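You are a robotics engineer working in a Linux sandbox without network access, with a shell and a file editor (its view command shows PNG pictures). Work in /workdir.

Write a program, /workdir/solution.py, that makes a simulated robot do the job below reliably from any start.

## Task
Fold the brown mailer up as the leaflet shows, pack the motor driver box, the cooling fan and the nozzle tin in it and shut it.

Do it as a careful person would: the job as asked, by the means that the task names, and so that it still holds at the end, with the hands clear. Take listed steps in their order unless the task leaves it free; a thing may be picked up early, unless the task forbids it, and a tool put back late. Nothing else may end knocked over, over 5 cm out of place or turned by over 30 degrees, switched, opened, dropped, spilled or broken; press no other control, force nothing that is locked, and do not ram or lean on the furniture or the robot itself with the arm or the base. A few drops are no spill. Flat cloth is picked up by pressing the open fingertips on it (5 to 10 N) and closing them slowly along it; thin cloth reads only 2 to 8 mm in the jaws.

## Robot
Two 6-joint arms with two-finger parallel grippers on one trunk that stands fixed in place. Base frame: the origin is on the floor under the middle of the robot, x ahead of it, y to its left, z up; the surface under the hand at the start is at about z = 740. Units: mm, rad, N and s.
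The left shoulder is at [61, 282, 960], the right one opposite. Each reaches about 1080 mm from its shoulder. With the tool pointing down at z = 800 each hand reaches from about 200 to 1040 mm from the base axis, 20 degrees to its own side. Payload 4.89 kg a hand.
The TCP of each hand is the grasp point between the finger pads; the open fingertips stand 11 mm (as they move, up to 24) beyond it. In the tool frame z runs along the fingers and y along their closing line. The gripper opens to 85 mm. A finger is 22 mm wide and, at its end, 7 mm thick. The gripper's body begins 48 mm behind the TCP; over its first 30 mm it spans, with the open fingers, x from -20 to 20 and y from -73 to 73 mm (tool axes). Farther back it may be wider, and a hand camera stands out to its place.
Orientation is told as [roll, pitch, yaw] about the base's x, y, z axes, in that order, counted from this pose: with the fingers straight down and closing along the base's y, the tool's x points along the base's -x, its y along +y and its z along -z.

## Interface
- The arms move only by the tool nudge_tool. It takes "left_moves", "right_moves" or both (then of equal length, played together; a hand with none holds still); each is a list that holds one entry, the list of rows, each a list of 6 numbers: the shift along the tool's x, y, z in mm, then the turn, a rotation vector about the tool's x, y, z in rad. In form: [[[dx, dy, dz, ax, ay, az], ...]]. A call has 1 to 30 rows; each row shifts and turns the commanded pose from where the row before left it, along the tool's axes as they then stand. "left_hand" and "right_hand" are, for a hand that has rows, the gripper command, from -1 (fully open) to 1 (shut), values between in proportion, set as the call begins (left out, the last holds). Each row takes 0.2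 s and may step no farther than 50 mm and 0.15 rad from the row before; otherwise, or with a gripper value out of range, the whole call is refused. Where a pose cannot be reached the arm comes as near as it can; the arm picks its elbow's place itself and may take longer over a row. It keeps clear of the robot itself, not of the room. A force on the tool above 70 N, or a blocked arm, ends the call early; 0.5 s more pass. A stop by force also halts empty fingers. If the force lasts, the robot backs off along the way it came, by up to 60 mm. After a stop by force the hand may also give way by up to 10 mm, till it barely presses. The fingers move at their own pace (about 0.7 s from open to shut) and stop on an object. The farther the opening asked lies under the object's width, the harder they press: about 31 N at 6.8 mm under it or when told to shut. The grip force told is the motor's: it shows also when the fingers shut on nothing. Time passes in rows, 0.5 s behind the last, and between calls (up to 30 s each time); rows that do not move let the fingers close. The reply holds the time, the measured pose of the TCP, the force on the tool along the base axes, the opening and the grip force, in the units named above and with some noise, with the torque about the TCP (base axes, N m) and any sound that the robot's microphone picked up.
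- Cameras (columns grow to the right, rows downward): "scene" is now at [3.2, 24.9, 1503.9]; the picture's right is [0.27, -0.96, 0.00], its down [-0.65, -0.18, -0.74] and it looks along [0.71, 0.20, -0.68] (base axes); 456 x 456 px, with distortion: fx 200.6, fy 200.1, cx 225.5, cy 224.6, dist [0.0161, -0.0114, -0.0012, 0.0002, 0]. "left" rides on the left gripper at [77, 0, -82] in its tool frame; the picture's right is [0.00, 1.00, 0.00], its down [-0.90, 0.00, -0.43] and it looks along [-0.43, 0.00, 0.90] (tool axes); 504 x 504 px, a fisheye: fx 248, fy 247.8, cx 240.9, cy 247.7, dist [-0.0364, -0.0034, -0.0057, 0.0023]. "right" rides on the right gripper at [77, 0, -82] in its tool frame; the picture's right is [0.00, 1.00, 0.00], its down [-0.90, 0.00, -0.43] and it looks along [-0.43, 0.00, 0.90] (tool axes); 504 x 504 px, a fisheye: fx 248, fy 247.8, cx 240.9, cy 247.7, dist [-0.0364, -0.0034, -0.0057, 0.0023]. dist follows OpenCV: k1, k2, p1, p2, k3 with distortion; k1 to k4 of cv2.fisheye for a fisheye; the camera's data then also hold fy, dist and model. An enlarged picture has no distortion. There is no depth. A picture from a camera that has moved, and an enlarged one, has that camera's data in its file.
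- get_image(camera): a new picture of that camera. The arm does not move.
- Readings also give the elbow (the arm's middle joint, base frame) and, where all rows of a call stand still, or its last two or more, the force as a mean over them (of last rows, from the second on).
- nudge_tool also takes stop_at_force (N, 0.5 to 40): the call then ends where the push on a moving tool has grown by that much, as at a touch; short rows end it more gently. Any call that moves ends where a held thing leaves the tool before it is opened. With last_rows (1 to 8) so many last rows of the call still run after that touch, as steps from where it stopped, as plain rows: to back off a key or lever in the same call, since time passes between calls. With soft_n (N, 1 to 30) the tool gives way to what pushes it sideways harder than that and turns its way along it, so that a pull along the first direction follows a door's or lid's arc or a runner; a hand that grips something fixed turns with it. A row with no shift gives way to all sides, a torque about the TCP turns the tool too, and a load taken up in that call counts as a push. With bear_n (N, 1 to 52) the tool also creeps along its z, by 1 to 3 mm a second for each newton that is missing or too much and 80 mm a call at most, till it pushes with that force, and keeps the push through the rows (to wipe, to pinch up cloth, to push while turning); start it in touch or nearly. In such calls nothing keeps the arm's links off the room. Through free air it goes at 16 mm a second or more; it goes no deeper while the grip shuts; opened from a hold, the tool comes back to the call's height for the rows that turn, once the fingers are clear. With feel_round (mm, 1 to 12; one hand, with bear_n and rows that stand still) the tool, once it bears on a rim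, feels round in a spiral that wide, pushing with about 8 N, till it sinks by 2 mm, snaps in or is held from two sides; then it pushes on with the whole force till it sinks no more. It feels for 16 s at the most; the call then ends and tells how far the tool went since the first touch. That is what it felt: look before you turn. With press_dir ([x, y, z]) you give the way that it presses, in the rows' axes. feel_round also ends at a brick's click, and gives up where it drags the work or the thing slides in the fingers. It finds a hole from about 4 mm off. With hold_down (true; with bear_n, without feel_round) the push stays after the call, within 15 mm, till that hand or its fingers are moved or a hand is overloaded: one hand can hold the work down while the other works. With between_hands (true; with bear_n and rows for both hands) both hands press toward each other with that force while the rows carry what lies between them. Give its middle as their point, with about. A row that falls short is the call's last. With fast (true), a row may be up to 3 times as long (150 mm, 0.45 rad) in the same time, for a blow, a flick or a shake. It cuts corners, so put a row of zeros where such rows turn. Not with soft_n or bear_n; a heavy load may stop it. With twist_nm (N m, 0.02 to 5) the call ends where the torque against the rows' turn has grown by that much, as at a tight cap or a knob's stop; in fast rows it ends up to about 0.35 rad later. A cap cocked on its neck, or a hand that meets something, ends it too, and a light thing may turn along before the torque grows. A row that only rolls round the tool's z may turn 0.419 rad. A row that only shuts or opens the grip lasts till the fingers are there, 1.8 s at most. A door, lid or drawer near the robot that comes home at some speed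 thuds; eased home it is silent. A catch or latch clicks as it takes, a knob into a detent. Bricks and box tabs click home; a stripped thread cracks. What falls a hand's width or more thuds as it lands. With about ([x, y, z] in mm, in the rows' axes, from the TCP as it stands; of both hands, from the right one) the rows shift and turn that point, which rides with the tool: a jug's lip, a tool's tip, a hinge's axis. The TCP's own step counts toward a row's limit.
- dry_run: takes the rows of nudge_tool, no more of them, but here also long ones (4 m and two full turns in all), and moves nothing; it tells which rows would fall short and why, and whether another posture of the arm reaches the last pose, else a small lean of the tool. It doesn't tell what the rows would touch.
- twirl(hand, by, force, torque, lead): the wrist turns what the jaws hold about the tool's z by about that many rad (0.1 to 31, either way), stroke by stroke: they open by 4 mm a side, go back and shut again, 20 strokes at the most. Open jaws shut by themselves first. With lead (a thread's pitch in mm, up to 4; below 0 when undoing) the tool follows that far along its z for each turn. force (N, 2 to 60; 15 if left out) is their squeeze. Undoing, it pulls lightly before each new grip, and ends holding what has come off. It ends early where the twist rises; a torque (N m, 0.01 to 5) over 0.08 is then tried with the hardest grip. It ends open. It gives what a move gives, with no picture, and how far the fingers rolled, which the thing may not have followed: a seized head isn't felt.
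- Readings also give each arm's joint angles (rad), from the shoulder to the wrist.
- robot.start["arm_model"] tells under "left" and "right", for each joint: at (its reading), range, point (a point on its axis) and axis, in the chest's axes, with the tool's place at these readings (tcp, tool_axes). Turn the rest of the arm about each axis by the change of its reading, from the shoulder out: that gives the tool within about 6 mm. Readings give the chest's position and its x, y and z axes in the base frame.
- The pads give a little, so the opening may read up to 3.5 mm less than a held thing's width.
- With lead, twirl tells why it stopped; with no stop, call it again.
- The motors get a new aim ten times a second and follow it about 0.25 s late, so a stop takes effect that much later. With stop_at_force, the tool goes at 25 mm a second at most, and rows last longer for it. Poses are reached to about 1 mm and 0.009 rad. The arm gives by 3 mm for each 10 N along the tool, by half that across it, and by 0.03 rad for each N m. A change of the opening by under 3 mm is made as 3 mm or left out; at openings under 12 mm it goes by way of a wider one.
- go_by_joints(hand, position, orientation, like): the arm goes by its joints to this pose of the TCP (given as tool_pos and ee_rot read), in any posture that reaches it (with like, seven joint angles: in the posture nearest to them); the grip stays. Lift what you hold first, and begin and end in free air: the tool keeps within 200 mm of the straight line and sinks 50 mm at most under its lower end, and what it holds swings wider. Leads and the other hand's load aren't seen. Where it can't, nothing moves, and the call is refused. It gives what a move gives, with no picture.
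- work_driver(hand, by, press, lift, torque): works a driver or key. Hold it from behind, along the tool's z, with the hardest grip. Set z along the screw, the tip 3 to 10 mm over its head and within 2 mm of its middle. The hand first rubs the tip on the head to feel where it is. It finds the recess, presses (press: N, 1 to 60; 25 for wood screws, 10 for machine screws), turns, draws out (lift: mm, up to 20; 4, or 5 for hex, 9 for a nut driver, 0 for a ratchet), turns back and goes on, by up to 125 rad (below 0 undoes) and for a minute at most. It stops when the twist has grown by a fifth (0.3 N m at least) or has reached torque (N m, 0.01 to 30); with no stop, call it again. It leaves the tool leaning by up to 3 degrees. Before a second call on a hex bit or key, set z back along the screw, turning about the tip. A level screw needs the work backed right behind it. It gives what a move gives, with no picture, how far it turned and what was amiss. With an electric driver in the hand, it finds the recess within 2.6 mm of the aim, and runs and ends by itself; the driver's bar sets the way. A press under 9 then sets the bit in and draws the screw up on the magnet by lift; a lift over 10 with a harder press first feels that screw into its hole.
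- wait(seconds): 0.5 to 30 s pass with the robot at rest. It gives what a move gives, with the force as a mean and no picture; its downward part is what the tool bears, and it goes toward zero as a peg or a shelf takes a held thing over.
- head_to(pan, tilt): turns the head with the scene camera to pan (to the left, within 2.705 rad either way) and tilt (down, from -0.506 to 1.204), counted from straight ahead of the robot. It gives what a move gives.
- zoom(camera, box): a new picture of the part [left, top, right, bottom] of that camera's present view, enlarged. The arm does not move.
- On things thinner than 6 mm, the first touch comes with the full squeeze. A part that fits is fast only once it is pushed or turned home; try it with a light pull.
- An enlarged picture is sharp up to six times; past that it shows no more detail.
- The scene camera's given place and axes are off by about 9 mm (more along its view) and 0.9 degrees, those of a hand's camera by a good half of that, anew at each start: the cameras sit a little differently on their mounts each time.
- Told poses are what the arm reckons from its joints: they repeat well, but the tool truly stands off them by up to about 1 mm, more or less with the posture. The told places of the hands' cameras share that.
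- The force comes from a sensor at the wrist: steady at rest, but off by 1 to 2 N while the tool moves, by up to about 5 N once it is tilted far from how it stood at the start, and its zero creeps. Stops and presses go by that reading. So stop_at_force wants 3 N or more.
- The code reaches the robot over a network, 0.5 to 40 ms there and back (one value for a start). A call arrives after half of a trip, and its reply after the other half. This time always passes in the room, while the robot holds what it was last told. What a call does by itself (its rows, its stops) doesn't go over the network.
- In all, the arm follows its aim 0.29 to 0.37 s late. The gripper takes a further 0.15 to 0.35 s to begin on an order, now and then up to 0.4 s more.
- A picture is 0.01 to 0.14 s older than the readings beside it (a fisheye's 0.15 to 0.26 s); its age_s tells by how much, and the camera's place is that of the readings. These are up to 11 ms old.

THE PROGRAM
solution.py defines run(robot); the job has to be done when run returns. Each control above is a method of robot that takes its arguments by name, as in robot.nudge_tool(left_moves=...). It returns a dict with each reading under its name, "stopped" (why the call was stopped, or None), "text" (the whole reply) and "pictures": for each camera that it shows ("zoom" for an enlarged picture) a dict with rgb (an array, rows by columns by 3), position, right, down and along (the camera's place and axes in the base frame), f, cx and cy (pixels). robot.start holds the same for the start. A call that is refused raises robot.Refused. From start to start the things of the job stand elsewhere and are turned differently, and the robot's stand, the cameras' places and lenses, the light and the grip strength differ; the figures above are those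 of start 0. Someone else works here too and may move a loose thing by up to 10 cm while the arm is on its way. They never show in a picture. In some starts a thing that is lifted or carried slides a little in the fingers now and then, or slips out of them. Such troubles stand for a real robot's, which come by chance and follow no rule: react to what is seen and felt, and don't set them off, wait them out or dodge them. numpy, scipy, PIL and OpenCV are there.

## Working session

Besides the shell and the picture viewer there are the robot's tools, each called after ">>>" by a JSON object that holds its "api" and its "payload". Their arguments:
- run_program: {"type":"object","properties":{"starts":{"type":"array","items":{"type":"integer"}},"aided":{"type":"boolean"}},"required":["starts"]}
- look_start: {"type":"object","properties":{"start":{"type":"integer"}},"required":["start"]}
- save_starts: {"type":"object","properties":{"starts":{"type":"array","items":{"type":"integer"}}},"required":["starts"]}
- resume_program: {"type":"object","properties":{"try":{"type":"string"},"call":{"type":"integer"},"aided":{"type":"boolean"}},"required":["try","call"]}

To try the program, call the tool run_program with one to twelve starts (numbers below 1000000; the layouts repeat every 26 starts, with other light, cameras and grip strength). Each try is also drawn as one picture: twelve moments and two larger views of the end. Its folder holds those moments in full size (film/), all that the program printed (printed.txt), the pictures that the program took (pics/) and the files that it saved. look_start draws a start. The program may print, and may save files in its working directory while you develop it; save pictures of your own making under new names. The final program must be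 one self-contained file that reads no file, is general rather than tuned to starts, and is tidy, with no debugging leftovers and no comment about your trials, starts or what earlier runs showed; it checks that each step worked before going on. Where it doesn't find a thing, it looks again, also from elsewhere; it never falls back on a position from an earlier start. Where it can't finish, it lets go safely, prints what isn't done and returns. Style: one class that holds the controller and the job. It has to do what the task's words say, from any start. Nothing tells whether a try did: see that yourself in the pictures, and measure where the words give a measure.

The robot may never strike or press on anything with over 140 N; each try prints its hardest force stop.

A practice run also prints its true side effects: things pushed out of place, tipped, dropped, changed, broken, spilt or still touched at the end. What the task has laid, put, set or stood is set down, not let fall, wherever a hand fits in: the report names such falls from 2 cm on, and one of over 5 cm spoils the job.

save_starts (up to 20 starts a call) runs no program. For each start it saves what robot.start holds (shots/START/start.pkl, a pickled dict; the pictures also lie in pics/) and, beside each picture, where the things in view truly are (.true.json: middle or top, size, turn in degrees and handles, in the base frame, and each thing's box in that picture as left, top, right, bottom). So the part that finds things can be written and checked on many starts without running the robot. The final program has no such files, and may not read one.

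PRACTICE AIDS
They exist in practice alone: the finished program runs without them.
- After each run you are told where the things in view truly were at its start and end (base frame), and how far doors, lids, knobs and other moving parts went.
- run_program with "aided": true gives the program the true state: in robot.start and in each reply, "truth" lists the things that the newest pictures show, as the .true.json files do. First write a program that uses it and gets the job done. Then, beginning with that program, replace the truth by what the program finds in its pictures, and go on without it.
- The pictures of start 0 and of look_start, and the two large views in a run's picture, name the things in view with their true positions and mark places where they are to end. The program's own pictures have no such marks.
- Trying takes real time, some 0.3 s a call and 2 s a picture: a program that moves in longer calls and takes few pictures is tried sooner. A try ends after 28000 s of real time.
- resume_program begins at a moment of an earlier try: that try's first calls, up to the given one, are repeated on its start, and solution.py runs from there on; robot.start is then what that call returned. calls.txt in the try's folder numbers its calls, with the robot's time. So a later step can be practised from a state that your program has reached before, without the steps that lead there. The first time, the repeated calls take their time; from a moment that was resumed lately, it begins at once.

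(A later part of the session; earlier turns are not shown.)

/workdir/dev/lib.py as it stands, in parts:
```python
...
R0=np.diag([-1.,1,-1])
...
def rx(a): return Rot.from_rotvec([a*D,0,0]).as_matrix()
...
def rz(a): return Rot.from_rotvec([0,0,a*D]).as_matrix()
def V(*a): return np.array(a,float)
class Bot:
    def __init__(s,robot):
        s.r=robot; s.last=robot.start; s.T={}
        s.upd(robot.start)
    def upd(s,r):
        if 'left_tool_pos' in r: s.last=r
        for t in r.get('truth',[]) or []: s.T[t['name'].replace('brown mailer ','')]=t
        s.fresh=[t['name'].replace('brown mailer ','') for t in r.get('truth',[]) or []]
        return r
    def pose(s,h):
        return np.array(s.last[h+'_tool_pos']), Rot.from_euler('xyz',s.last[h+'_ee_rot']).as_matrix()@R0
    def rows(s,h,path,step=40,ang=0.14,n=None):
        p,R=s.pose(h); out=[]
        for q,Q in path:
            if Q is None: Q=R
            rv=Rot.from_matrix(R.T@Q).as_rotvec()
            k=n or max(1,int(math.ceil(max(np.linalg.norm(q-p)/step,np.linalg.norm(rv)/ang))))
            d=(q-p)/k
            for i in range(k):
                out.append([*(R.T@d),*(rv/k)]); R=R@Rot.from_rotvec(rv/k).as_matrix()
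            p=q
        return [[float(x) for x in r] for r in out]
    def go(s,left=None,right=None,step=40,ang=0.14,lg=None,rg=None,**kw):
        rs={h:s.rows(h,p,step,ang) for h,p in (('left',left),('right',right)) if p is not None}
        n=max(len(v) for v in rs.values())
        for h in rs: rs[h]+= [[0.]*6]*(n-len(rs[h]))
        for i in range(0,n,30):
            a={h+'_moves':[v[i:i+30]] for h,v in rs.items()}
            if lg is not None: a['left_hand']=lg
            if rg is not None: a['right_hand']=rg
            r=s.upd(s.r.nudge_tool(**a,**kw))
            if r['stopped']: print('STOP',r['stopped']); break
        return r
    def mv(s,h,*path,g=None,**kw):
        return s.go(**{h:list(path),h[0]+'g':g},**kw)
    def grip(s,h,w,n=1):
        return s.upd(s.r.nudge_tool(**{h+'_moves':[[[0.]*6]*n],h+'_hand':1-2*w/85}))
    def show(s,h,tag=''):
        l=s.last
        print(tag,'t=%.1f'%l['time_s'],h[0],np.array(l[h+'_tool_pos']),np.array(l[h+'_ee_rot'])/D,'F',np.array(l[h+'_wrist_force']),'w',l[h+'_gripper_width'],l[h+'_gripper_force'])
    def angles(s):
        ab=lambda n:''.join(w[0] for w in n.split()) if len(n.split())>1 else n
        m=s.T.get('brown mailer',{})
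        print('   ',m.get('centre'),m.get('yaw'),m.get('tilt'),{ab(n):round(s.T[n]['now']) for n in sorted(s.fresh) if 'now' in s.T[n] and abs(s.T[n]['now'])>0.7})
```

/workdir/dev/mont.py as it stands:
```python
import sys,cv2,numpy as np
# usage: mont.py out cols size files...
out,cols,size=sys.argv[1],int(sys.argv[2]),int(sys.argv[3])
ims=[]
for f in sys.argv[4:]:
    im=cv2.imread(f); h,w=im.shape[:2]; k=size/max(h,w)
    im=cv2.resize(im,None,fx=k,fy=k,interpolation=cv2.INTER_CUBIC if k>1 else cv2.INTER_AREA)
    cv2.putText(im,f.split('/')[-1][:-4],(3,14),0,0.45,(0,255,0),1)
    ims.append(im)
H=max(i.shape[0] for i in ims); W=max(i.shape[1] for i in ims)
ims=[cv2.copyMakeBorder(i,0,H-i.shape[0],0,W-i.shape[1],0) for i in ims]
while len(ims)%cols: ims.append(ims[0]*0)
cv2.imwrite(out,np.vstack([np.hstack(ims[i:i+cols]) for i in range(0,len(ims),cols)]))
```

View /tmp/a.png

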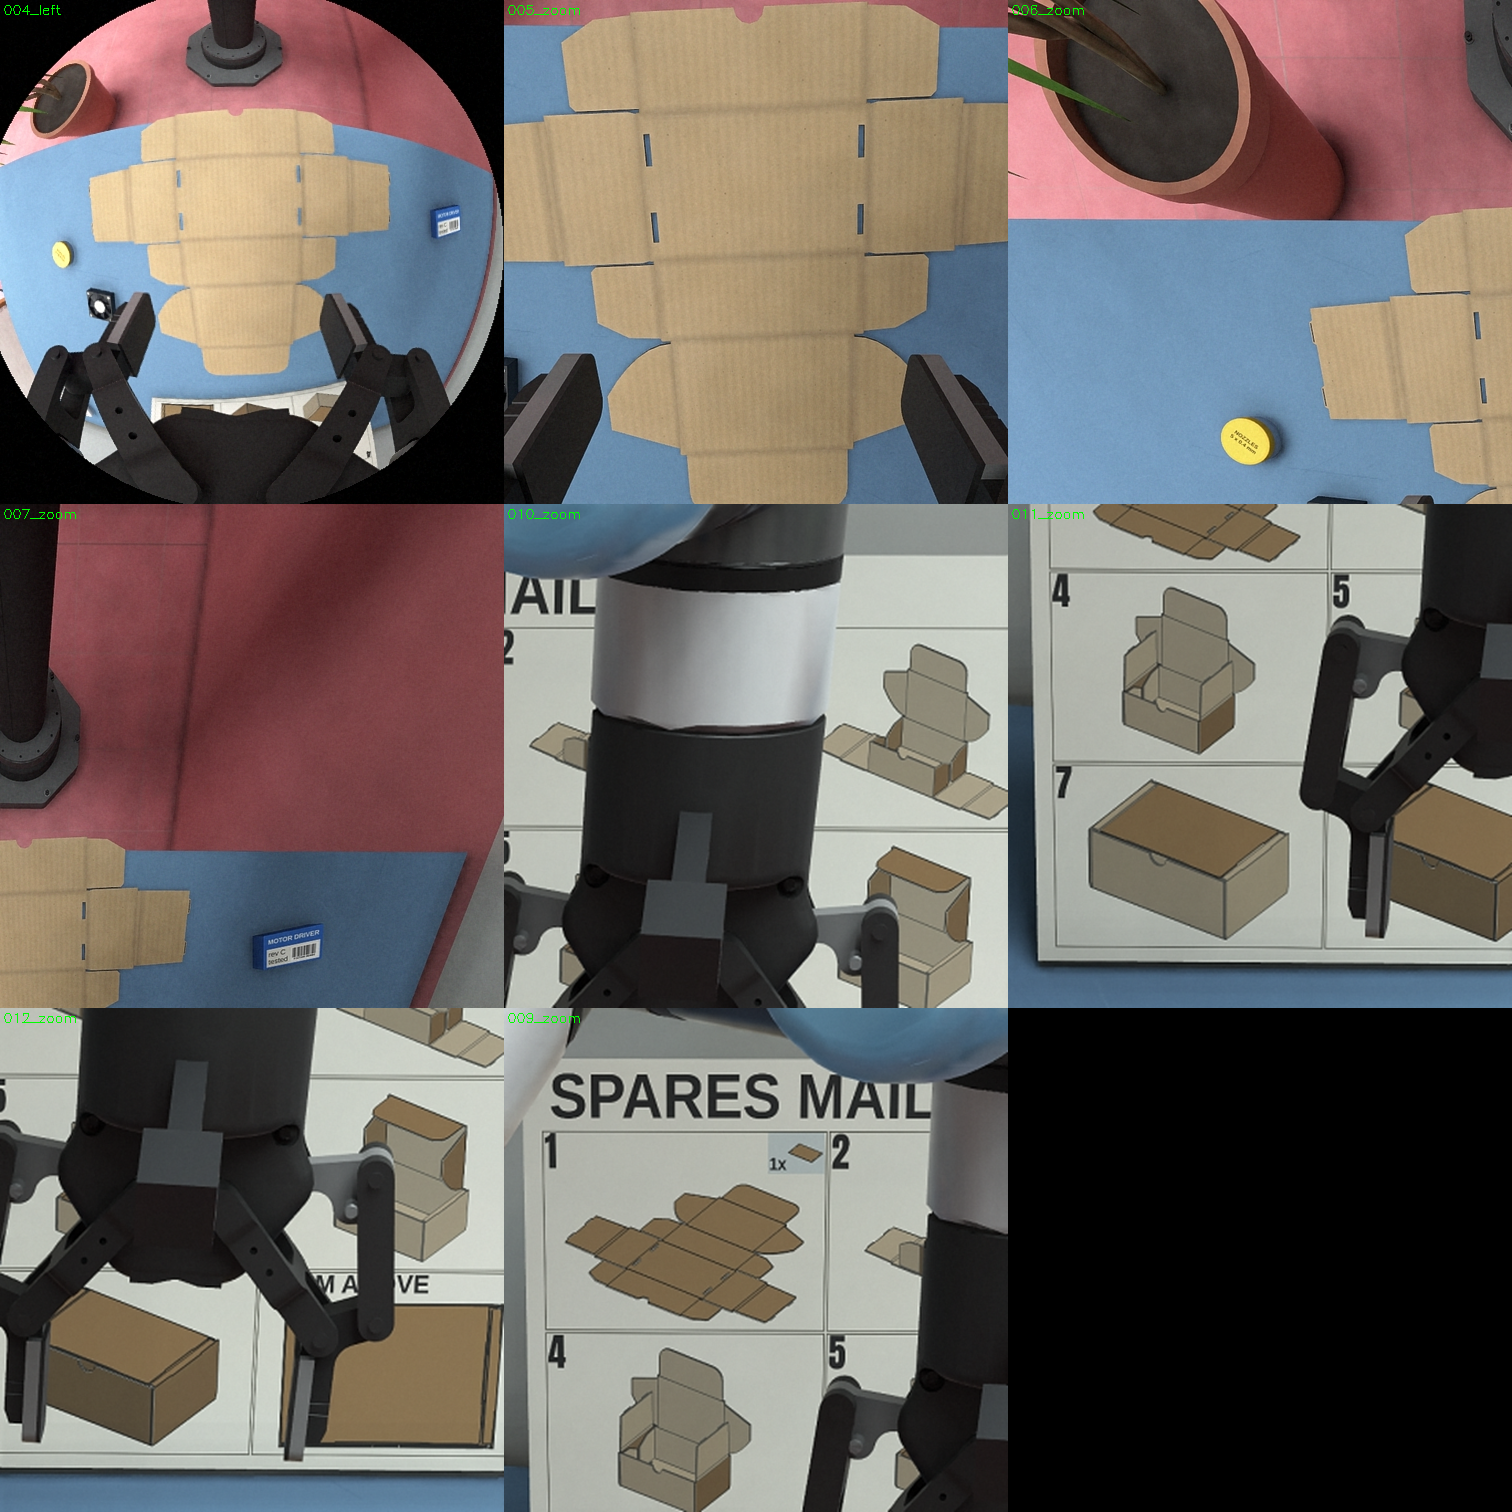

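```bash
cd /workdir; cat > dev/cam.py <<'E'
import numpy as np, cv2, json
def load(p):
    c=json.load(open(p+'.json')); c['rgb']=cv2.imread(p+'.png')[:,:,::-1].copy(); return c
def project(c,P):
    M=np.array([c['right'],c['down'],c['along']],float)
    q=(P-np.array(c['position']))@M.T
    x,y,z=q[...,0],q[...,1],q[...,2]
    fy=c.get('fy',c['f'])
    if c.get('model')=='fisheye':
        r=np.hypot(x,y)+1e-9; t=np.arctan2(r,z); k=c['dist']
        td=t*(1+k[0]*t**2+k[1]*t**4+k[2]*t**6+k[3]*t**8)
        a,b=x/r*td,y/r*td
    else:
        a,b=x/z,y/z
        if 'dist' in c:
            k1,k2,p1,p2,k3=c['dist']; r2=a*a+b*b; f=1+k1*r2+k2*r2**2+k3*r2**3
            a,b=a*f+2*p1*a*b+p2*(r2+2*a*a), b*f+p1*(r2+2*b*b)+2*p2*a*b
    return np.stack([c['f']*a+c['cx'],fy*b+c['cy']],-1)
def rect(c,o,yaw,ur,vr,z,res):
    u=np.arange(ur[0],ur[1],res); v=np.arange(vr[1],vr[0],-res)
    U,Vv=np.meshgrid(u,v); a=np.radians(yaw)
    P=np.stack([o[0]+U*np.cos(a)-Vv*np.sin(a),o[1]+U*np.sin(a)+Vv*np.cos(a),U*0+z],-1)
    m=project(c,P).astype(np.float32)
    return cv2.remap(c['rgb'],m[...,0],m[...,1],cv2.INTER_CUBIC)
E
cat > /tmp/t.py <<'E'
import sys; sys.path.insert(0,'dev')
from cam import *
c=load('runs/005_start5/pics/004_left'); im=rect(c,(739,32),-87.4,(-250,250),(-140,320),743,0.4)
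c=load('runs/005_start5/pics/005_zoom'); im2=rect(c,(739,32),-87.4,(-250,250),(-140,320),743,0.4)
m=cv2.erode((im2.sum(2)>0).astype(np.uint8),np.ones((9,9)))>0; im[m]=im2[m]
im=im[:,:,::-1].copy()
for u in range(-240,250,20):
    x=int((u+250)/0.4); cv2.line(im,(x,0),(x,1200),(0,0,0) if u%100==0 else (120,120,120),1); cv2.putText(im,str(u),(x-14,12),0,0.4,(0,255,255),1)
for v in range(-120,320,20):
    y=int((320-v)/0.4); cv2.line(im,(0,y),(1250,y),(0,0,0) if v%100==0 else (120,120,120),1); cv2.putText(im,str(v),(0,y),0,0.4,(0,255,255),1)
cv2.imwrite('/tmp/a.png',im)
# averaged true geometry
import collections
G=collections.defaultdict(list)
for s in range(26):
    T={}
    for cc in ['scene','left','right']:
        for t in json.load(open(f'shots/{s}/pics/000_{cc}.true.json'))['things']: T[t['name']]=t
    o=np.array(T['brown mailer']['centre']); a=np.radians(T['brown mailer']['yaw'])
    R=np.array([[np.cos(a),-np.sin(a),0],[np.sin(a),np.cos(a),0],[0,0,1]])
    for n,t in T.items():
        if 'pivot' in t: G[n].append(np.r_[((t['pivot']-o)@R)[:2],((t['centre']-o)@R)[:2],((t.get('handles',[o])[0]-o)@R)[:2]])
np.set_printoptions(precision=1,suppress=True)
for n in sorted(G): print(n,len(G[n]),np.mean(G[n],0))
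E
python3 /tmp/t.py
```

```text
brown mailer back wall 10 [-0.1 56.5 -0.3 91.1  0.   0. ]
brown mailer front wall 25 [  0.  -56.6  -0.1 -90.7   0.    0. ]
brown mailer left back ear 20 [ -85.    91.5 -110.2   89.4 -129.6   85.5]
brown mailer left front ear 26 [ -84.7  -91.8 -110.   -89.8 -129.3  -85.9]
brown mailer left inner wall 25 [-164.1   -0.1 -198.1   -0.2 -224.4   -0.2]
brown mailer left lid wing 9 [ -76.9  178.6 -102.5  180.2 -128.9  191.2]
brown mailer left outer wall 25 [ -88.3   -0.1 -123.    -0.1    0.     0. ]
brown mailer left wall top 25 [-157.4   -0.3 -160.8   -0.2    0.     0. ]
brown mailer lid 5 [ -0.3 125.7  -0.1 180.6   0.    0. ]
brown mailer right back ear 14 [ 85.   91.8 110.3  89.6 129.4  85.8]
brown mailer right front ear 24 [ 84.9 -91.8 110.2 -89.7 129.4 -85.8]
brown mailer right inner wall 21 [164.1  -0.1 198.2  -0.  224.4  -0.1]
brown mailer right lid wing 5 [ 77.4 178.8 103.  180.1 129.2 191.2]
brown mailer right outer wall 21 [ 88.4  -0.1 123.1  -0.1   0.    0. ]
brown mailer right wall top 21 [157.4  -0.1 160.9  -0.1   0.    0. ]
brown mailer tuck flap 3 [ -0.1 235.1  -0.1 266.3   0.  289.4]
```

View /tmp/a.png

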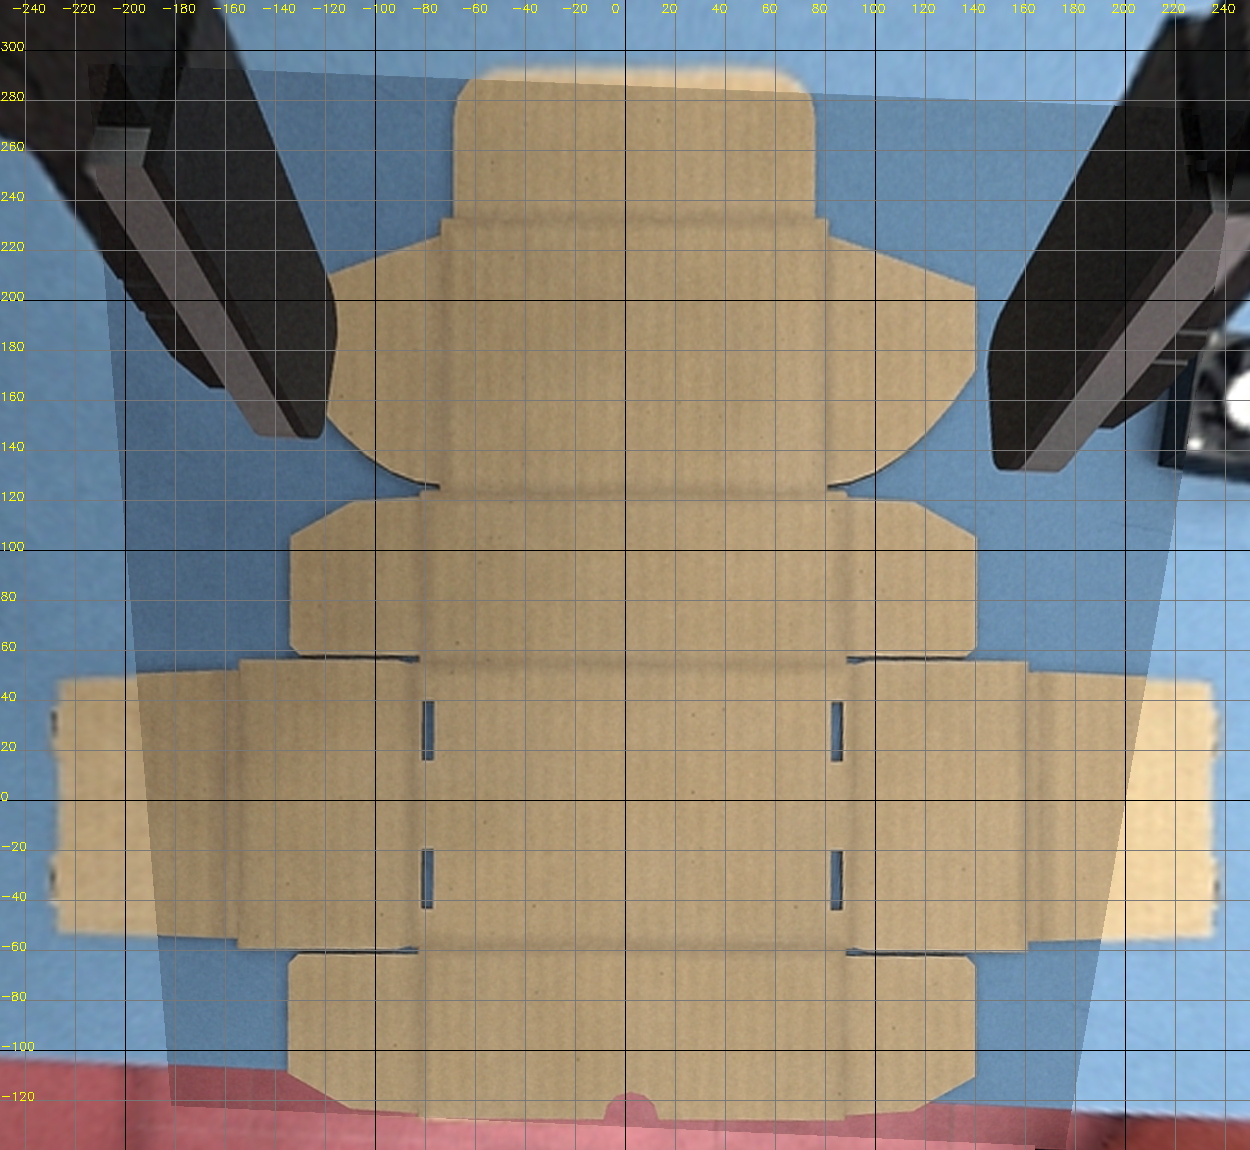

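```bash
cd /workdir
cat > dev/arm.py <<'E'
import numpy as np
from scipy.spatial.transform import Rotation as Rot
import pickle
def rod(a,t):
    K=np.array([[0,-a[2],a[1]],[a[2],0,-a[0]],[-a[1],a[0],0]]); return np.eye(3)+np.sin(t)*K+(1-np.cos(t))*K@K
class Arm:
    def __init__(s,m,chest=(0,0,960)):
        s.at=np.array(m['at']); s.rng=np.array(m['range']); s.pt=np.array(m['point'])+chest; s.ax=np.array(m['axis'])
        s.tcp=np.array(m['tcp'])+chest; s.R=np.array(m['tool_axes']).T; s.J=[0,1,3,4,5,6]
    def fk(s,q):
        R=np.eye(3); t=np.zeros(3); pts=[];axs=[]
        for j in s.J:
            pts.append(R@s.pt[j]+t); axs.append(R@s.ax[j])
            Q=rod(s.ax[j]/np.linalg.norm(s.ax[j]),q[j]-s.at[j]); t=t+R@(s.pt[j]-Q@s.pt[j]); R=R@Q
        return R@s.tcp+t,R@s.R,np.array(pts),np.array(axs)
    def ik(s,p,R,q=None,it=60):
        q=(s.at if q is None else q).copy()
        for i in range(it):
            a,A,pts,axs=s.fk(q)
            e=np.r_[p-a,200*Rot.from_matrix(R@A.T).as_rotvec()]
            if np.linalg.norm(e)<0.3: return q,True
            J=np.vstack([np.cross(axs,a-pts).T,200*axs.T])
            d=np.linalg.solve(J.T@J+100*np.eye(6),J.T@e); d*=min(1,0.25/np.abs(d).max())
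            q[s.J]+=d; q=np.clip(q,s.rng[:,0],s.rng[:,1])
        return q,False
def arms():
    m=pickle.load(open('/workdir/shots/0/start.pkl','rb'))['arm_model']
    return {h:Arm(m[h]) for h in m}
E
cat > dev/e2.py <<'E'
class Fr:
    def __init__(s,b):
        m=b.T['brown mailer']; s.o=V(m['centre'][0],m['centre'][1],740); s.yaw=m['yaw']; s.R=rz(s.yaw)
    def p(s,u,v,z): return s.o+s.R@V(u,v,z)
def snap(b,f,c=(0,30,40),half=170):
    cam=b.upd(b.r.get_image(camera='scene'))['pictures']['scene'] if not hasattr(b,'cam') else b.cam
    b.cam=cam
    q=f.p(*c)-cam['position']; z=q@cam['along']; x=cam['cx']+cam['f']*(q@cam['right'])/z; y=cam['cy']+cam['f']*(q@cam['down'])/z; h=cam['f']*half/z
    b.upd(b.r.zoom(camera='scene',box=[int(x-h),int(y-h),int(x+h),int(y+h)]))
def run(robot):
    b=Bot(robot); f=Fr(b); f.yaw=-87.4; f.R=rz(f.yaw)
    RL=rx(-25)@rz(90)@R0
    RR=rx(15)@rz(-2.6+5.2)@R0
    RR=rz(2.6)@R0
    L=lambda u,v,z:(f.p(u,v,z)-RL[:,2]*24,RL)
    Rr=lambda u,v,z:(f.p(u,v,z)-RR[:,2]*24,RR)
    b.go(left=[L(-40,0,200),L(-40,0,20)],right=[Rr(245,0,200),Rr(245,0,12)],lg=1,rg=1)
    b.show('left'); b.show('right')
    b.upd(robot.nudge_tool(left_moves=[[[0.]*6]*8],bear_n=12,hold_down=True,press_dir=list(map(float,RL.T@V(0,0,-1))))); b.show('left'); print(b.last['text'][:300])
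    b.mv('right',Rr(245,0,-5),stop_at_force=3,step=2); b.show('right')
    z0=b.pose('right')[0][2]-24-740
    b.mv('right',Rr(245,0,z0+1.5)); b.show('right')
    b.upd(robot.wait(seconds=0.5)); b.show('right')
    for u in (240,238,237,236,235,234):
        b.mv('right',Rr(u,0,z0+1.2)); b.show('right',u); b.angles()
    snap(b,f,(120,0,20))
    for u,z in ((234,5),(233.5,10),(232,20),(229,30),(225,40)):
        b.mv('right',Rr(u,0,z0+z),step=3); b.show('right',u); b.angles()
    snap(b,f,(120,0,20))
E
cat dev/lib.py dev/e2.py > solution.py
```

```text
(no output)
```

>>> {"api": "run_program", "payload": {"starts": [5], "aided": true}}

```text
start 5: the program ran to its end; ended at 23 s after 19 calls; force stops 0; side effects: mailer is still touched; picture: runs/006_start5/film.png
truly, at the start (base frame, mm): brown mailer middle [739.0, 32.0, 741.0], turned -87.0 degrees; motor driver box middle [756.0, 411.0, 748.0], turned 102.0 degrees; brown mailer inside top [743.0, 32.0, 743.0], turned -87.0 degrees; cooling fan middle [908.0, -200.0, 748.0], turned -96.0 degrees; nozzle tin middle [820.0, -271.0, 748.0], turned 49.0 degrees; brown mailer left inner wall middle [730.0, 230.0, 741.0], turned to 0.0 degrees (shut 90.0, open 0.0); brown mailer left wall top middle [732.0, 193.0, 741.0], turned to 0.0 degrees (shut 90.0, open 0.0); brown mailer left outer wall middle [733.0, 155.0, 741.0], turned to -0.0 degrees (shut 90.0, open 0.0); brown mailer right inner wall middle [748.0, -166.0, 741.0], turned to 0.0 degrees (shut 90.0, open 0.0); brown mailer left front ear middle [644.0, 138.0, 741.0], turned to -0.0 degrees (shut 90.0, open 0.0); brown mailer right wall top middle [746.0, -129.0, 741.0], turned to 0.0 degrees (shut 90.0, open 0.0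); brown mailer right front ear middle [654.0, -82.0, 741.0], turned to -0.0 degrees (shut 90.0, open 0.0); brown mailer left back ear middle [824.0, 146.0, 741.0], turned to 0.0 degrees (shut 90.0, open 0.0); brown mailer right outer wall middle [744.0, -91.0, 741.0], turned to -0.0 degrees (shut 90.0, open 0.0); brown mailer front wall middle [648.0, 28.0, 741.0], turned to -0.0 degrees (shut 90.0, open 0.0); brown mailer left lid wing middle [914.0, 143.0, 741.0], turned to 0.0 degrees (shut 90.0, open 0.0)
truly, at the end (base frame, mm): brown mailer middle [739.0, 32.0, 741.0], turned -87.0 degrees; motor driver box middle [756.0, 411.0, 748.0], turned 102.0 degrees; brown mailer inside top [743.0, 32.0, 743.0], turned -87.0 degrees; cooling fan middle [908.0, -200.0, 748.0], turned -96.0 degrees; nozzle tin middle [820.0, -271.0, 748.0], turned 49.0 degrees; brown mailer right inner wall middle [748.0, -166.0, 742.0], turned to 0.0 degrees (shut 90.0, open 0.0); brown mailer left outer wall middle [734.0, 155.0, 741.0], turned to 0.0 degrees (shut 90.0, open 0.0); brown mailer right wall top middle [746.0, -129.0, 742.0], turned to -0.0 degrees (shut 90.0, open 0.0); brown mailer back wall middle [830.0, 36.0, 741.0], turned to 0.0 degrees (shut 90.0, open 0.0); brown mailer front wall middle [649.0, 28.0, 741.0], turned to 0.0 degrees (shut 90.0, open 0.0); brown mailer left back ear middle [824.0, 146.0, 742.0], turned to 0.0 degrees (shut 90.0, open 0.0); brown mailer left front ear middle [645.0, 138.0, 742.0], turned to 0.0 degrees (shut 90.0, open 0.0); brown mailer left wall top middle [732.0, 193.0, 742.0], turned to -0.0 degrees (shut 90.0, open 0.0); brown mailer right outer wall middle [745.0, -91.0, 741.0], turned to 0.0 degrees (shut 90.0, open 0.0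); brown mailer left inner wall middle [731.0, 230.0, 742.0], turned to -0.0 degrees (shut 90.0, open 0.0); brown mailer right back ear middle [834.0, -74.0, 742.0], turned to -0.0 degrees (shut 90.0, open 0.0)
truly, parts that move: brown mailer left inner wall turns from 90 (shut) to 0 (open) degrees: 0 at the start, 0 to 0 on the way, -0 at the end; brown mailer left wall top turns from 90 (shut) to 0 (open) degrees: 0 at the start, 0 to 0 on the way, -0 at the end; brown mailer left outer wall turns from 90 (shut) to 0 (open) degrees: -0 at the start, -0 to -0 on the way, 0 at the end; brown mailer right inner wall turns from 90 (shut) to 0 (open) degrees: 0 at the start, 0 to 0 on the way, 0 at the end; brown mailer left front ear turns from 90 (shut) to 0 (open) degrees: -0 at the start, -0 to -0 on the way, 0 at the end; brown mailer right wall top turns from 90 (shut) to 0 (open) degrees: 0 at the start, 0 to 0 on the way, -0 at the end; brown mailer right front ear turns from 90 (shut) to 0 (open) degrees: -0 at the start, -0 to -0 on the way, -0 at the end; brown mailer left back ear turns from 90 (shut) to 0 (open) degrees: 0 at the start, 0 to 0 on the way, 0 at the end
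 t=4.2 l [736.7  82.1 782.2] [ 0.  25.  89.9] F [-2.  -2.6 -0.6] w 0.0 23.6
 t=4.2 r [ 750.1 -212.7  776.4] [-0.2  0.   2.8] F [-0.1  0.4  1.4] w 0.0 23.0
 t=6.5 l [737.   82.  768.8] [-0.1 25.1 89.8] F [-6.5 -1.8 12.5] w 0.0 19.0
time_s: 6.5
left_tool_pos: [737.0, 82.0, 768.8]
left_ee_rot: [-0.002, 0.438, 1.567]
left_wrist_force: [-6.5, -1.8, 12.5]
left_mean force: [-5.23, -1.84, 8.73]
left_still pressing with: 12
left_ft_torque: [0.31, -0.22, 0.19]
left_gripper_width: 0.0
left_gripper_force: 19.0
left_joint angles: [0.147, 
STOP stopped in row 9 (right hand): the force on the tool changed by as much as was asked; the commanded pose now lies on the row's line, as far along as the tool got
 t=8.8 r [ 749.1 -213.2  763.7] [0.1 0.  2.4] F [-0.6  0.4  0.9] w 0.0 23.2
 t=9.7 r [ 750.9 -212.7  765.3] [ 0.1 -0.1  2.4] F [-0.7  0.2  0.9] w 0.0 22.6
 t=10.8 r [ 750.8 -212.7  765.2] [ 0.1 -0.1  2.4] F [-0.9  0.2  0.4] w 0.0 22.8
240 t=11.7 r [ 750.  -207.6  764.6] [0.  0.3 2.8] F [-0.4  0.6  1. ] w 0.0 23.1
    [739.0, 32.0, 741.0] -87.0 0 {}
238 t=12.6 r [ 749.6 -206.4  765.5] [0.1 0.2 2.8] F [0.  0.7 0.4] w 0.0 23.0
    [739.0, 32.0, 741.0] -87.0 0 {}
237 t=13.5 r [ 749.9 -204.3  765.4] [ 0.1 -0.3  2.3] F [-0.2 -0.9  1.8] w 0.0 22.9
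    [739.0, 32.0, 741.0] -87.0 0 {}
236 t=14.4 r [ 750.  -204.   765.4] [-0.5  0.   2.7] F [ 0.4 -2.2  4. ] w 0.0 23.0
    [739.0, 32.0, 741.0] -87.0 0 {}
235 t=15.3 r [ 749.9 -203.   766. ] [ 0.  -0.1  2.7] F [-0.1 -3.6  5.8] w 0.0 22.5
    [739.0, 32.0, 741.0] -87.0 0 {}
234 t=16.2 r [ 749.9 -202.6  765.9] [ 0.  -0.1  2.7] F [-0.6 -4.5  7.6] w 0.0 23.2
    [739.0, 32.0, 741.0] -87.0 0 {}
234 t=17.2 r [ 749.  -200.   766.8] [ 0.1 -0.1  2.7] F [ 0.8 -1.7  3.2] w 0.0 22.7
    [739.0, 32.0, 741.0] -87.0 0 {}
233.5 t=18.6 r [ 749.5 -201.4  771.5] [0.1 0.4 2.2] F [ 0.5  0.8 -0.5] w 0.0 23.1
    [739.0, 32.0, 741.0] -87.0 0 {}
232 t=20.3 r [ 749.5 -200.4  784.1] [ 0.1 -0.1  2.7] F [ 0.1  0.8 -0.5] w 0.0 22.7
    [739.0, 32.0, 741.0] -87.0 0 {}
229 t=21.8 r [ 748.8 -196.4  793.5] [ 0.1 -0.1  2.7] F [-0.2 -0.1 -0.7] w 0.0 23.1
    [739.0, 32.0, 741.0] -87.0 0 {}
225 t=23.3 r [ 749.6 -192.8  803.3] [-0.5  0.3  2.7] F [ 0.1  0.2 -0.3] w 0.0 22.8
    [739.0, 32.0, 741.0] -87.0 0 {}
```

```bash
cd /workdir; python3 - <<'E'
s=open('dev/lib.py').read()
s=s.replace("""        s.upd(robot.start)
""","""        s.upd(robot.start); s.cmd={h:s.pose(h) for h in ('left','right')}
""")
s=s.replace("p,R=s.pose(h); out=[]","p,R=s.cmd[h]; out=[]")
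s=s.replace("""            p=q
        return""","""            p=q
        s.cmd[h]=(p,R)
        return""")
s=s.replace("if r['stopped']: print('STOP',r['stopped']); break","""if r['stopped']:
                print('STOP',r['stopped'][:90])
                for h in rs: s.cmd[h]=(s.pose(h)[0],s.pose(h)[1] if not kw.get('stop_at_force') else s.cmd[h][1])
                break""")
s+='''    def press(s,h,n,rows=8,d=(0,0,-1)):
        p,R=s.cmd[h]
        s.upd(s.r.nudge_tool(**{h+'_moves':[[[0.]*6]*rows]},bear_n=n,hold_down=True,press_dir=list(map(float,R.T@V(*d)))))
        s.cmd[h]=(s.pose(h)[0],R)
    def snap(s,P,half=170):
        if not hasattr(s,'cam'): s.cam=s.r.start['pictures'].get('scene') or s.upd(s.r.get_image(camera='scene'))['pictures']['scene']
        cam=s.cam
        q=P-cam['position']; z=q@cam['along']; x=cam['cx']+cam['f']*(q@cam['right'])/z; y=cam['cy']+cam['f']*(q@cam['down'])/z; h=cam['f']*half/z
        s.upd(s.r.zoom(camera='scene',box=[int(x-h),int(y-h),int(x+h),int(y+h)]))
class Fr:
    def __init__(s,b,yaw=None):
        m=b.T['brown mailer']; s.o=V(m['centre'][0],m['centre'][1],740); s.yaw=m['yaw'] if yaw is None else yaw; s.R=rz(s.yaw)
    def p(s,u,v,z): return s.o+s.R@V(u,v,z)
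'''
open('dev/lib.py','w').write(s)
E
cat > dev/e3.py <<'E'
def run(robot):
    b=Bot(robot)
    # left camera looks horizontally to -y at the right gripper
    RL=rx(-64.6)@rz(-90)@R0
    cam=lambda R:R@V(77,0,-82)
    print(RL@V(-0.43,0,0.9),cam(RL))
    b.go(left=[(V(600,130,900)-cam(RL),RL)],right=[(V(600,-120,924),R0)],lg=-1,rg=1)
    b.show('left'); b.show('right')
    for yaw,w in ((0,0),(90,0),(90,40),(90,85)):
        b.mv('right',(V(600,-120,924),rz(yaw)@R0),g=1-2*w/85); b.grip('right',w); b.show('right')
        b.upd(robot.zoom(camera='left',box=[200,205,285,290]))
        b.upd(robot.zoom(camera='left',box=[120,190,360,430]))
E
cat dev/lib.py dev/e3.py > solution.py
```

```text
(no output)
```

>>> {"api": "run_program", "payload": {"starts": [5]}}

```text
start 5: the program ran to its end; ended at 15 s after 17 calls; force stops 0; side effects: none; picture: runs/007_start5/film.png
truly, at the start (base frame, mm): brown mailer middle [739.0, 32.0, 741.0], turned -87.0 degrees; motor driver box middle [756.0, 411.0, 748.0], turned 102.0 degrees; brown mailer inside top [743.0, 32.0, 743.0], turned -87.0 degrees; cooling fan middle [908.0, -200.0, 748.0], turned -96.0 degrees; nozzle tin middle [820.0, -271.0, 748.0], turned 49.0 degrees; brown mailer left inner wall middle [730.0, 230.0, 741.0], turned to 0.0 degrees (shut 90.0, open 0.0); brown mailer left wall top middle [732.0, 193.0, 741.0], turned to 0.0 degrees (shut 90.0, open 0.0); brown mailer left outer wall middle [733.0, 155.0, 741.0], turned to -0.0 degrees (shut 90.0, open 0.0); brown mailer right inner wall middle [748.0, -166.0, 741.0], turned to 0.0 degrees (shut 90.0, open 0.0); brown mailer left front ear middle [644.0, 138.0, 741.0], turned to -0.0 degrees (shut 90.0, open 0.0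); brown mailer right wall top middle [746.0, -129.0, 741.0], turned to 0.0 degrees (shut 90.0, open 0.0); brown mailer right front ear middle [654.0, -82.0, 741.0], turned to -0.0 degrees (shut 90.0, open 0.0); brown mailer left back ear middle [824.0, 146.0, 741.0], turned to 0.0 degrees (shut 90.0, open 0.0); brown mailer right outer wall middle [744.0, -91.0, 741.0], turned to -0.0 degrees (shut 90.0, open 0.0); brown mailer front wall middle [648.0, 28.0, 741.0], turned to -0.0 degrees (shut 90.0, open 0.0); brown mailer left lid wing middle [914.0, 143.0, 741.0], turned to 0.0 degrees (shut 90.0, open 0.0)
truly, at the end (base frame, mm): brown mailer middle [739.0, 32.0, 741.0], turned -87.0 degrees; motor driver box middle [756.0, 411.0, 748.0], turned 102.0 degrees; brown mailer inside top [743.0, 32.0, 743.0], turned -87.0 degrees; cooling fan middle [908.0, -200.0, 748.0], turned -96.0 degrees; nozzle tin middle [820.0, -271.0, 748.0], turned 49.0 degrees; brown mailer right front ear middle [654.0, -82.0, 741.0], turned to -0.0 degrees (shut 90.0, open 0.0); brown mailer front wall middle [648.0, 28.0, 741.0], turned to -0.0 degrees (shut 90.0, open 0.0); brown mailer left front ear middle [644.0, 138.0, 741.0], turned to -0.0 degrees (shut 90.0, open 0.0); brown mailer right wall top middle [746.0, -129.0, 741.0], turned to 0.0 degrees (shut 90.0, open 0.0); brown mailer right outer wall middle [744.0, -91.0, 741.0], turned to -0.0 degrees (shut 90.0, open 0.0); brown mailer right inner wall middle [748.0, -166.0, 741.0], turned to 0.0 degrees (shut 90.0, open 0.0); brown mailer left outer wall middle [733.0, 155.0, 741.0], turned to -0.0 degrees (shut 90.0, open 0.0); brown mailer left wall top middle [732.0, 193.0, 741.0], turned to 0.0 degrees (shut 90.0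, open 0.0); brown mailer right back ear middle [833.0, -74.0, 741.0], turned to 0.0 degrees (shut 90.0, open 0.0); brown mailer back wall middle [830.0, 36.0, 741.0], turned to -0.0 degrees (shut 90.0, open 0.0); brown mailer left inner wall middle [730.0, 230.0, 741.0], turned to 0.0 degrees (shut 90.0, open 0.0)
truly, parts that move: brown mailer left inner wall turns from 90 (shut) to 0 (open) degrees: 0 at the start, 0 to 0 on the way, 0 at the end; brown mailer left wall top turns from 90 (shut) to 0 (open) degrees: 0 at the start, 0 to 0 on the way, 0 at the end; brown mailer left outer wall turns from 90 (shut) to 0 (open) degrees: -0 at the start, -0 to -0 on the way, -0 at the end; brown mailer right inner wall turns from 90 (shut) to 0 (open) degrees: 0 at the start, 0 to 0 on the way, 0 at the end; brown mailer left front ear turns from 90 (shut) to 0 (open) degrees: -0 at the start, -0 to -0 on the way, -0 at the end; brown mailer right wall top turns from 90 (shut) to 0 (open) degrees: 0 at the start, 0 to 0 on the way, 0 at the end; brown mailer right front ear turns from 90 (shut) to 0 (open) degrees: -0 at the start, -0 to -0 on the way, -0 at the end; brown mailer left back ear turns from 90 (shut) to 0 (open) degrees: 0 at the start, 0 to 0 on the way, 0 at the end
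[ 0. -1.  0.] [ -0.  107.1 -34.4]
 t=3.6 l [600.   22.7 935.1] [  0.6 -64.8 -90.6] F [-4.4 -5.5 -0.7] w 85.1 0.1
 t=3.6 r [ 599.8 -120.4  923.7] [-0.1 -0.2 -0.1] F [0.1 0.  1. ] w 0.0 23.3
 t=5.4 r [ 599.8 -120.3  923.7] [-0.1 -0.1 -0.1] F [0.3 0.1 0.5] w 0.0 23.8
 t=9.5 r [ 599.7 -120.2  923.6] [ 0.  -0.1 89.8] F [0.1 1.  0.5] w 0.0 22.8
 t=12.0 r [ 599.7 -120.2  923.7] [ 0.  -0.1 89.8] F [0.3 1.  0.6] w 40.1 0.0
 t=14.7 r [ 599.7 -120.2  923.7] [ 0.  -0.1 89.8] F [0.2 1.1 0.4] w 85.1 0.0
```

```bash
cd /workdir; P=runs/007_start5/pics; python3 dev/mont.py /tmp/a.png 4 400 $P/*zoom.png
```

```text
(no output)
```

View /tmp/a.png

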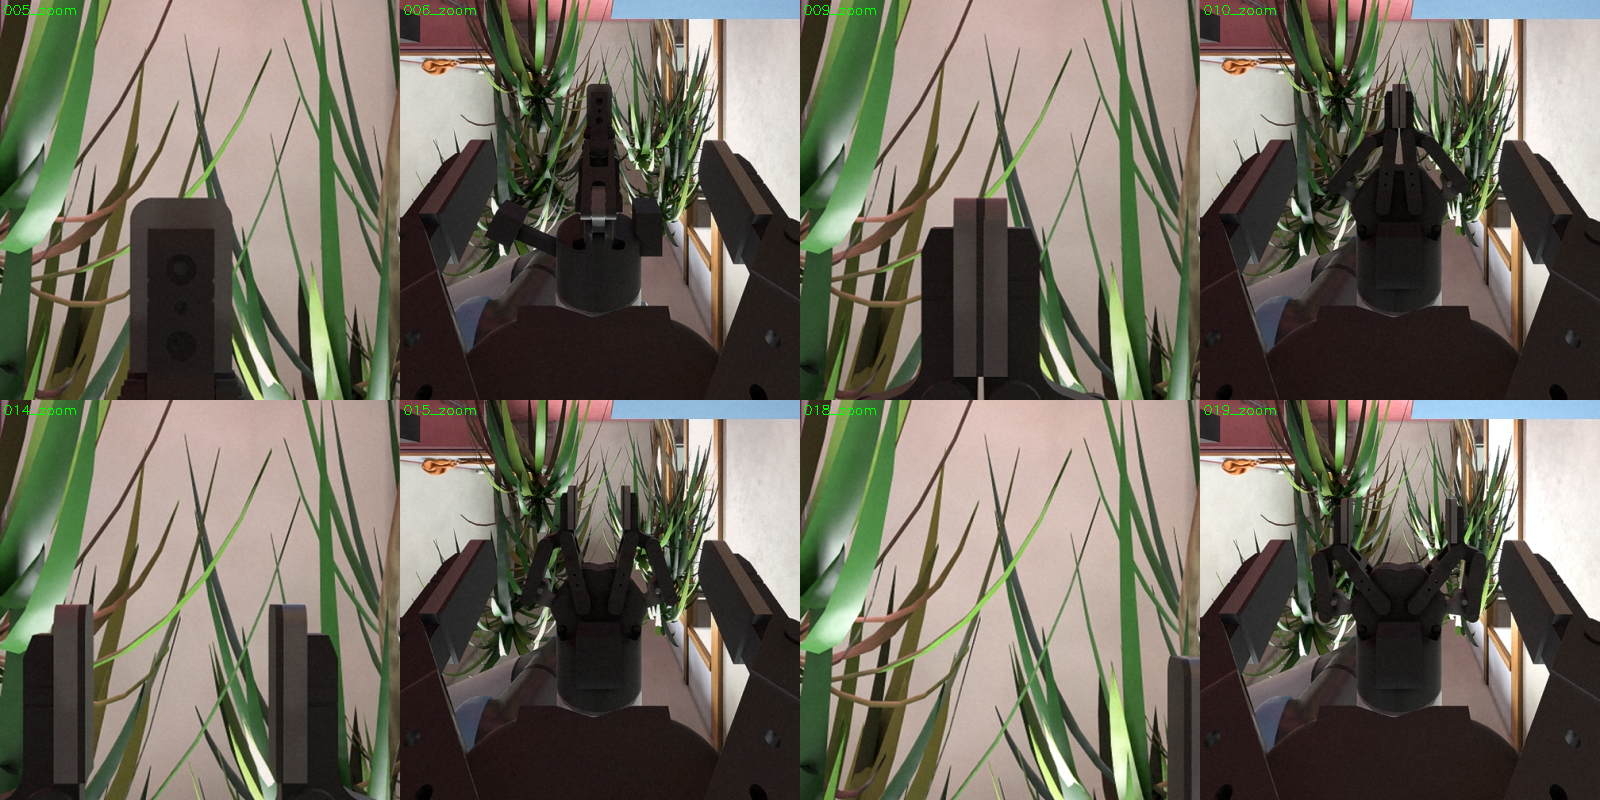

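```bash
cd /workdir; cat > dev/e2.py <<'E'
def run(robot):
    b=Bot(robot); f=Fr(b,-87.4)
    RL=rx(-25)@rz(90)@R0
    RR=rz(2.6)@R0
    L=lambda u,v,z:(f.p(u,v,z)-RL[:,2]*24,RL)
    Rr=lambda u,v,z:(f.p(u,v,z)-RR[:,2]*24,RR)
    b.go(left=[L(-40,0,200),L(-40,0,20)],right=[Rr(245,0,200),Rr(245,0,12)],lg=1,rg=1)
    b.press('left',15)
    for z in (2,1,0.5,0,-0.5,-1):
        b.mv('right',Rr(245,0,z),step=4); b.show('right',z)
    b.mv('right',Rr(245,0,0.6)); b.show('right')
    for u in (238,237,236,235,234):
        b.mv('right',Rr(u,0,0.6)); b.show('right',u)
    for u,z in ((234,2),(234,5),(233.5,10),(232,20),(229,30),(225,40)):
        b.mv('right',Rr(u,0,z),step=3); b.show('right',(u,z)); b.angles()
    b.snap(f.p(120,0,20))
E
cat dev/lib.py dev/e2.py > solution.py
```

```text
(no output)
```

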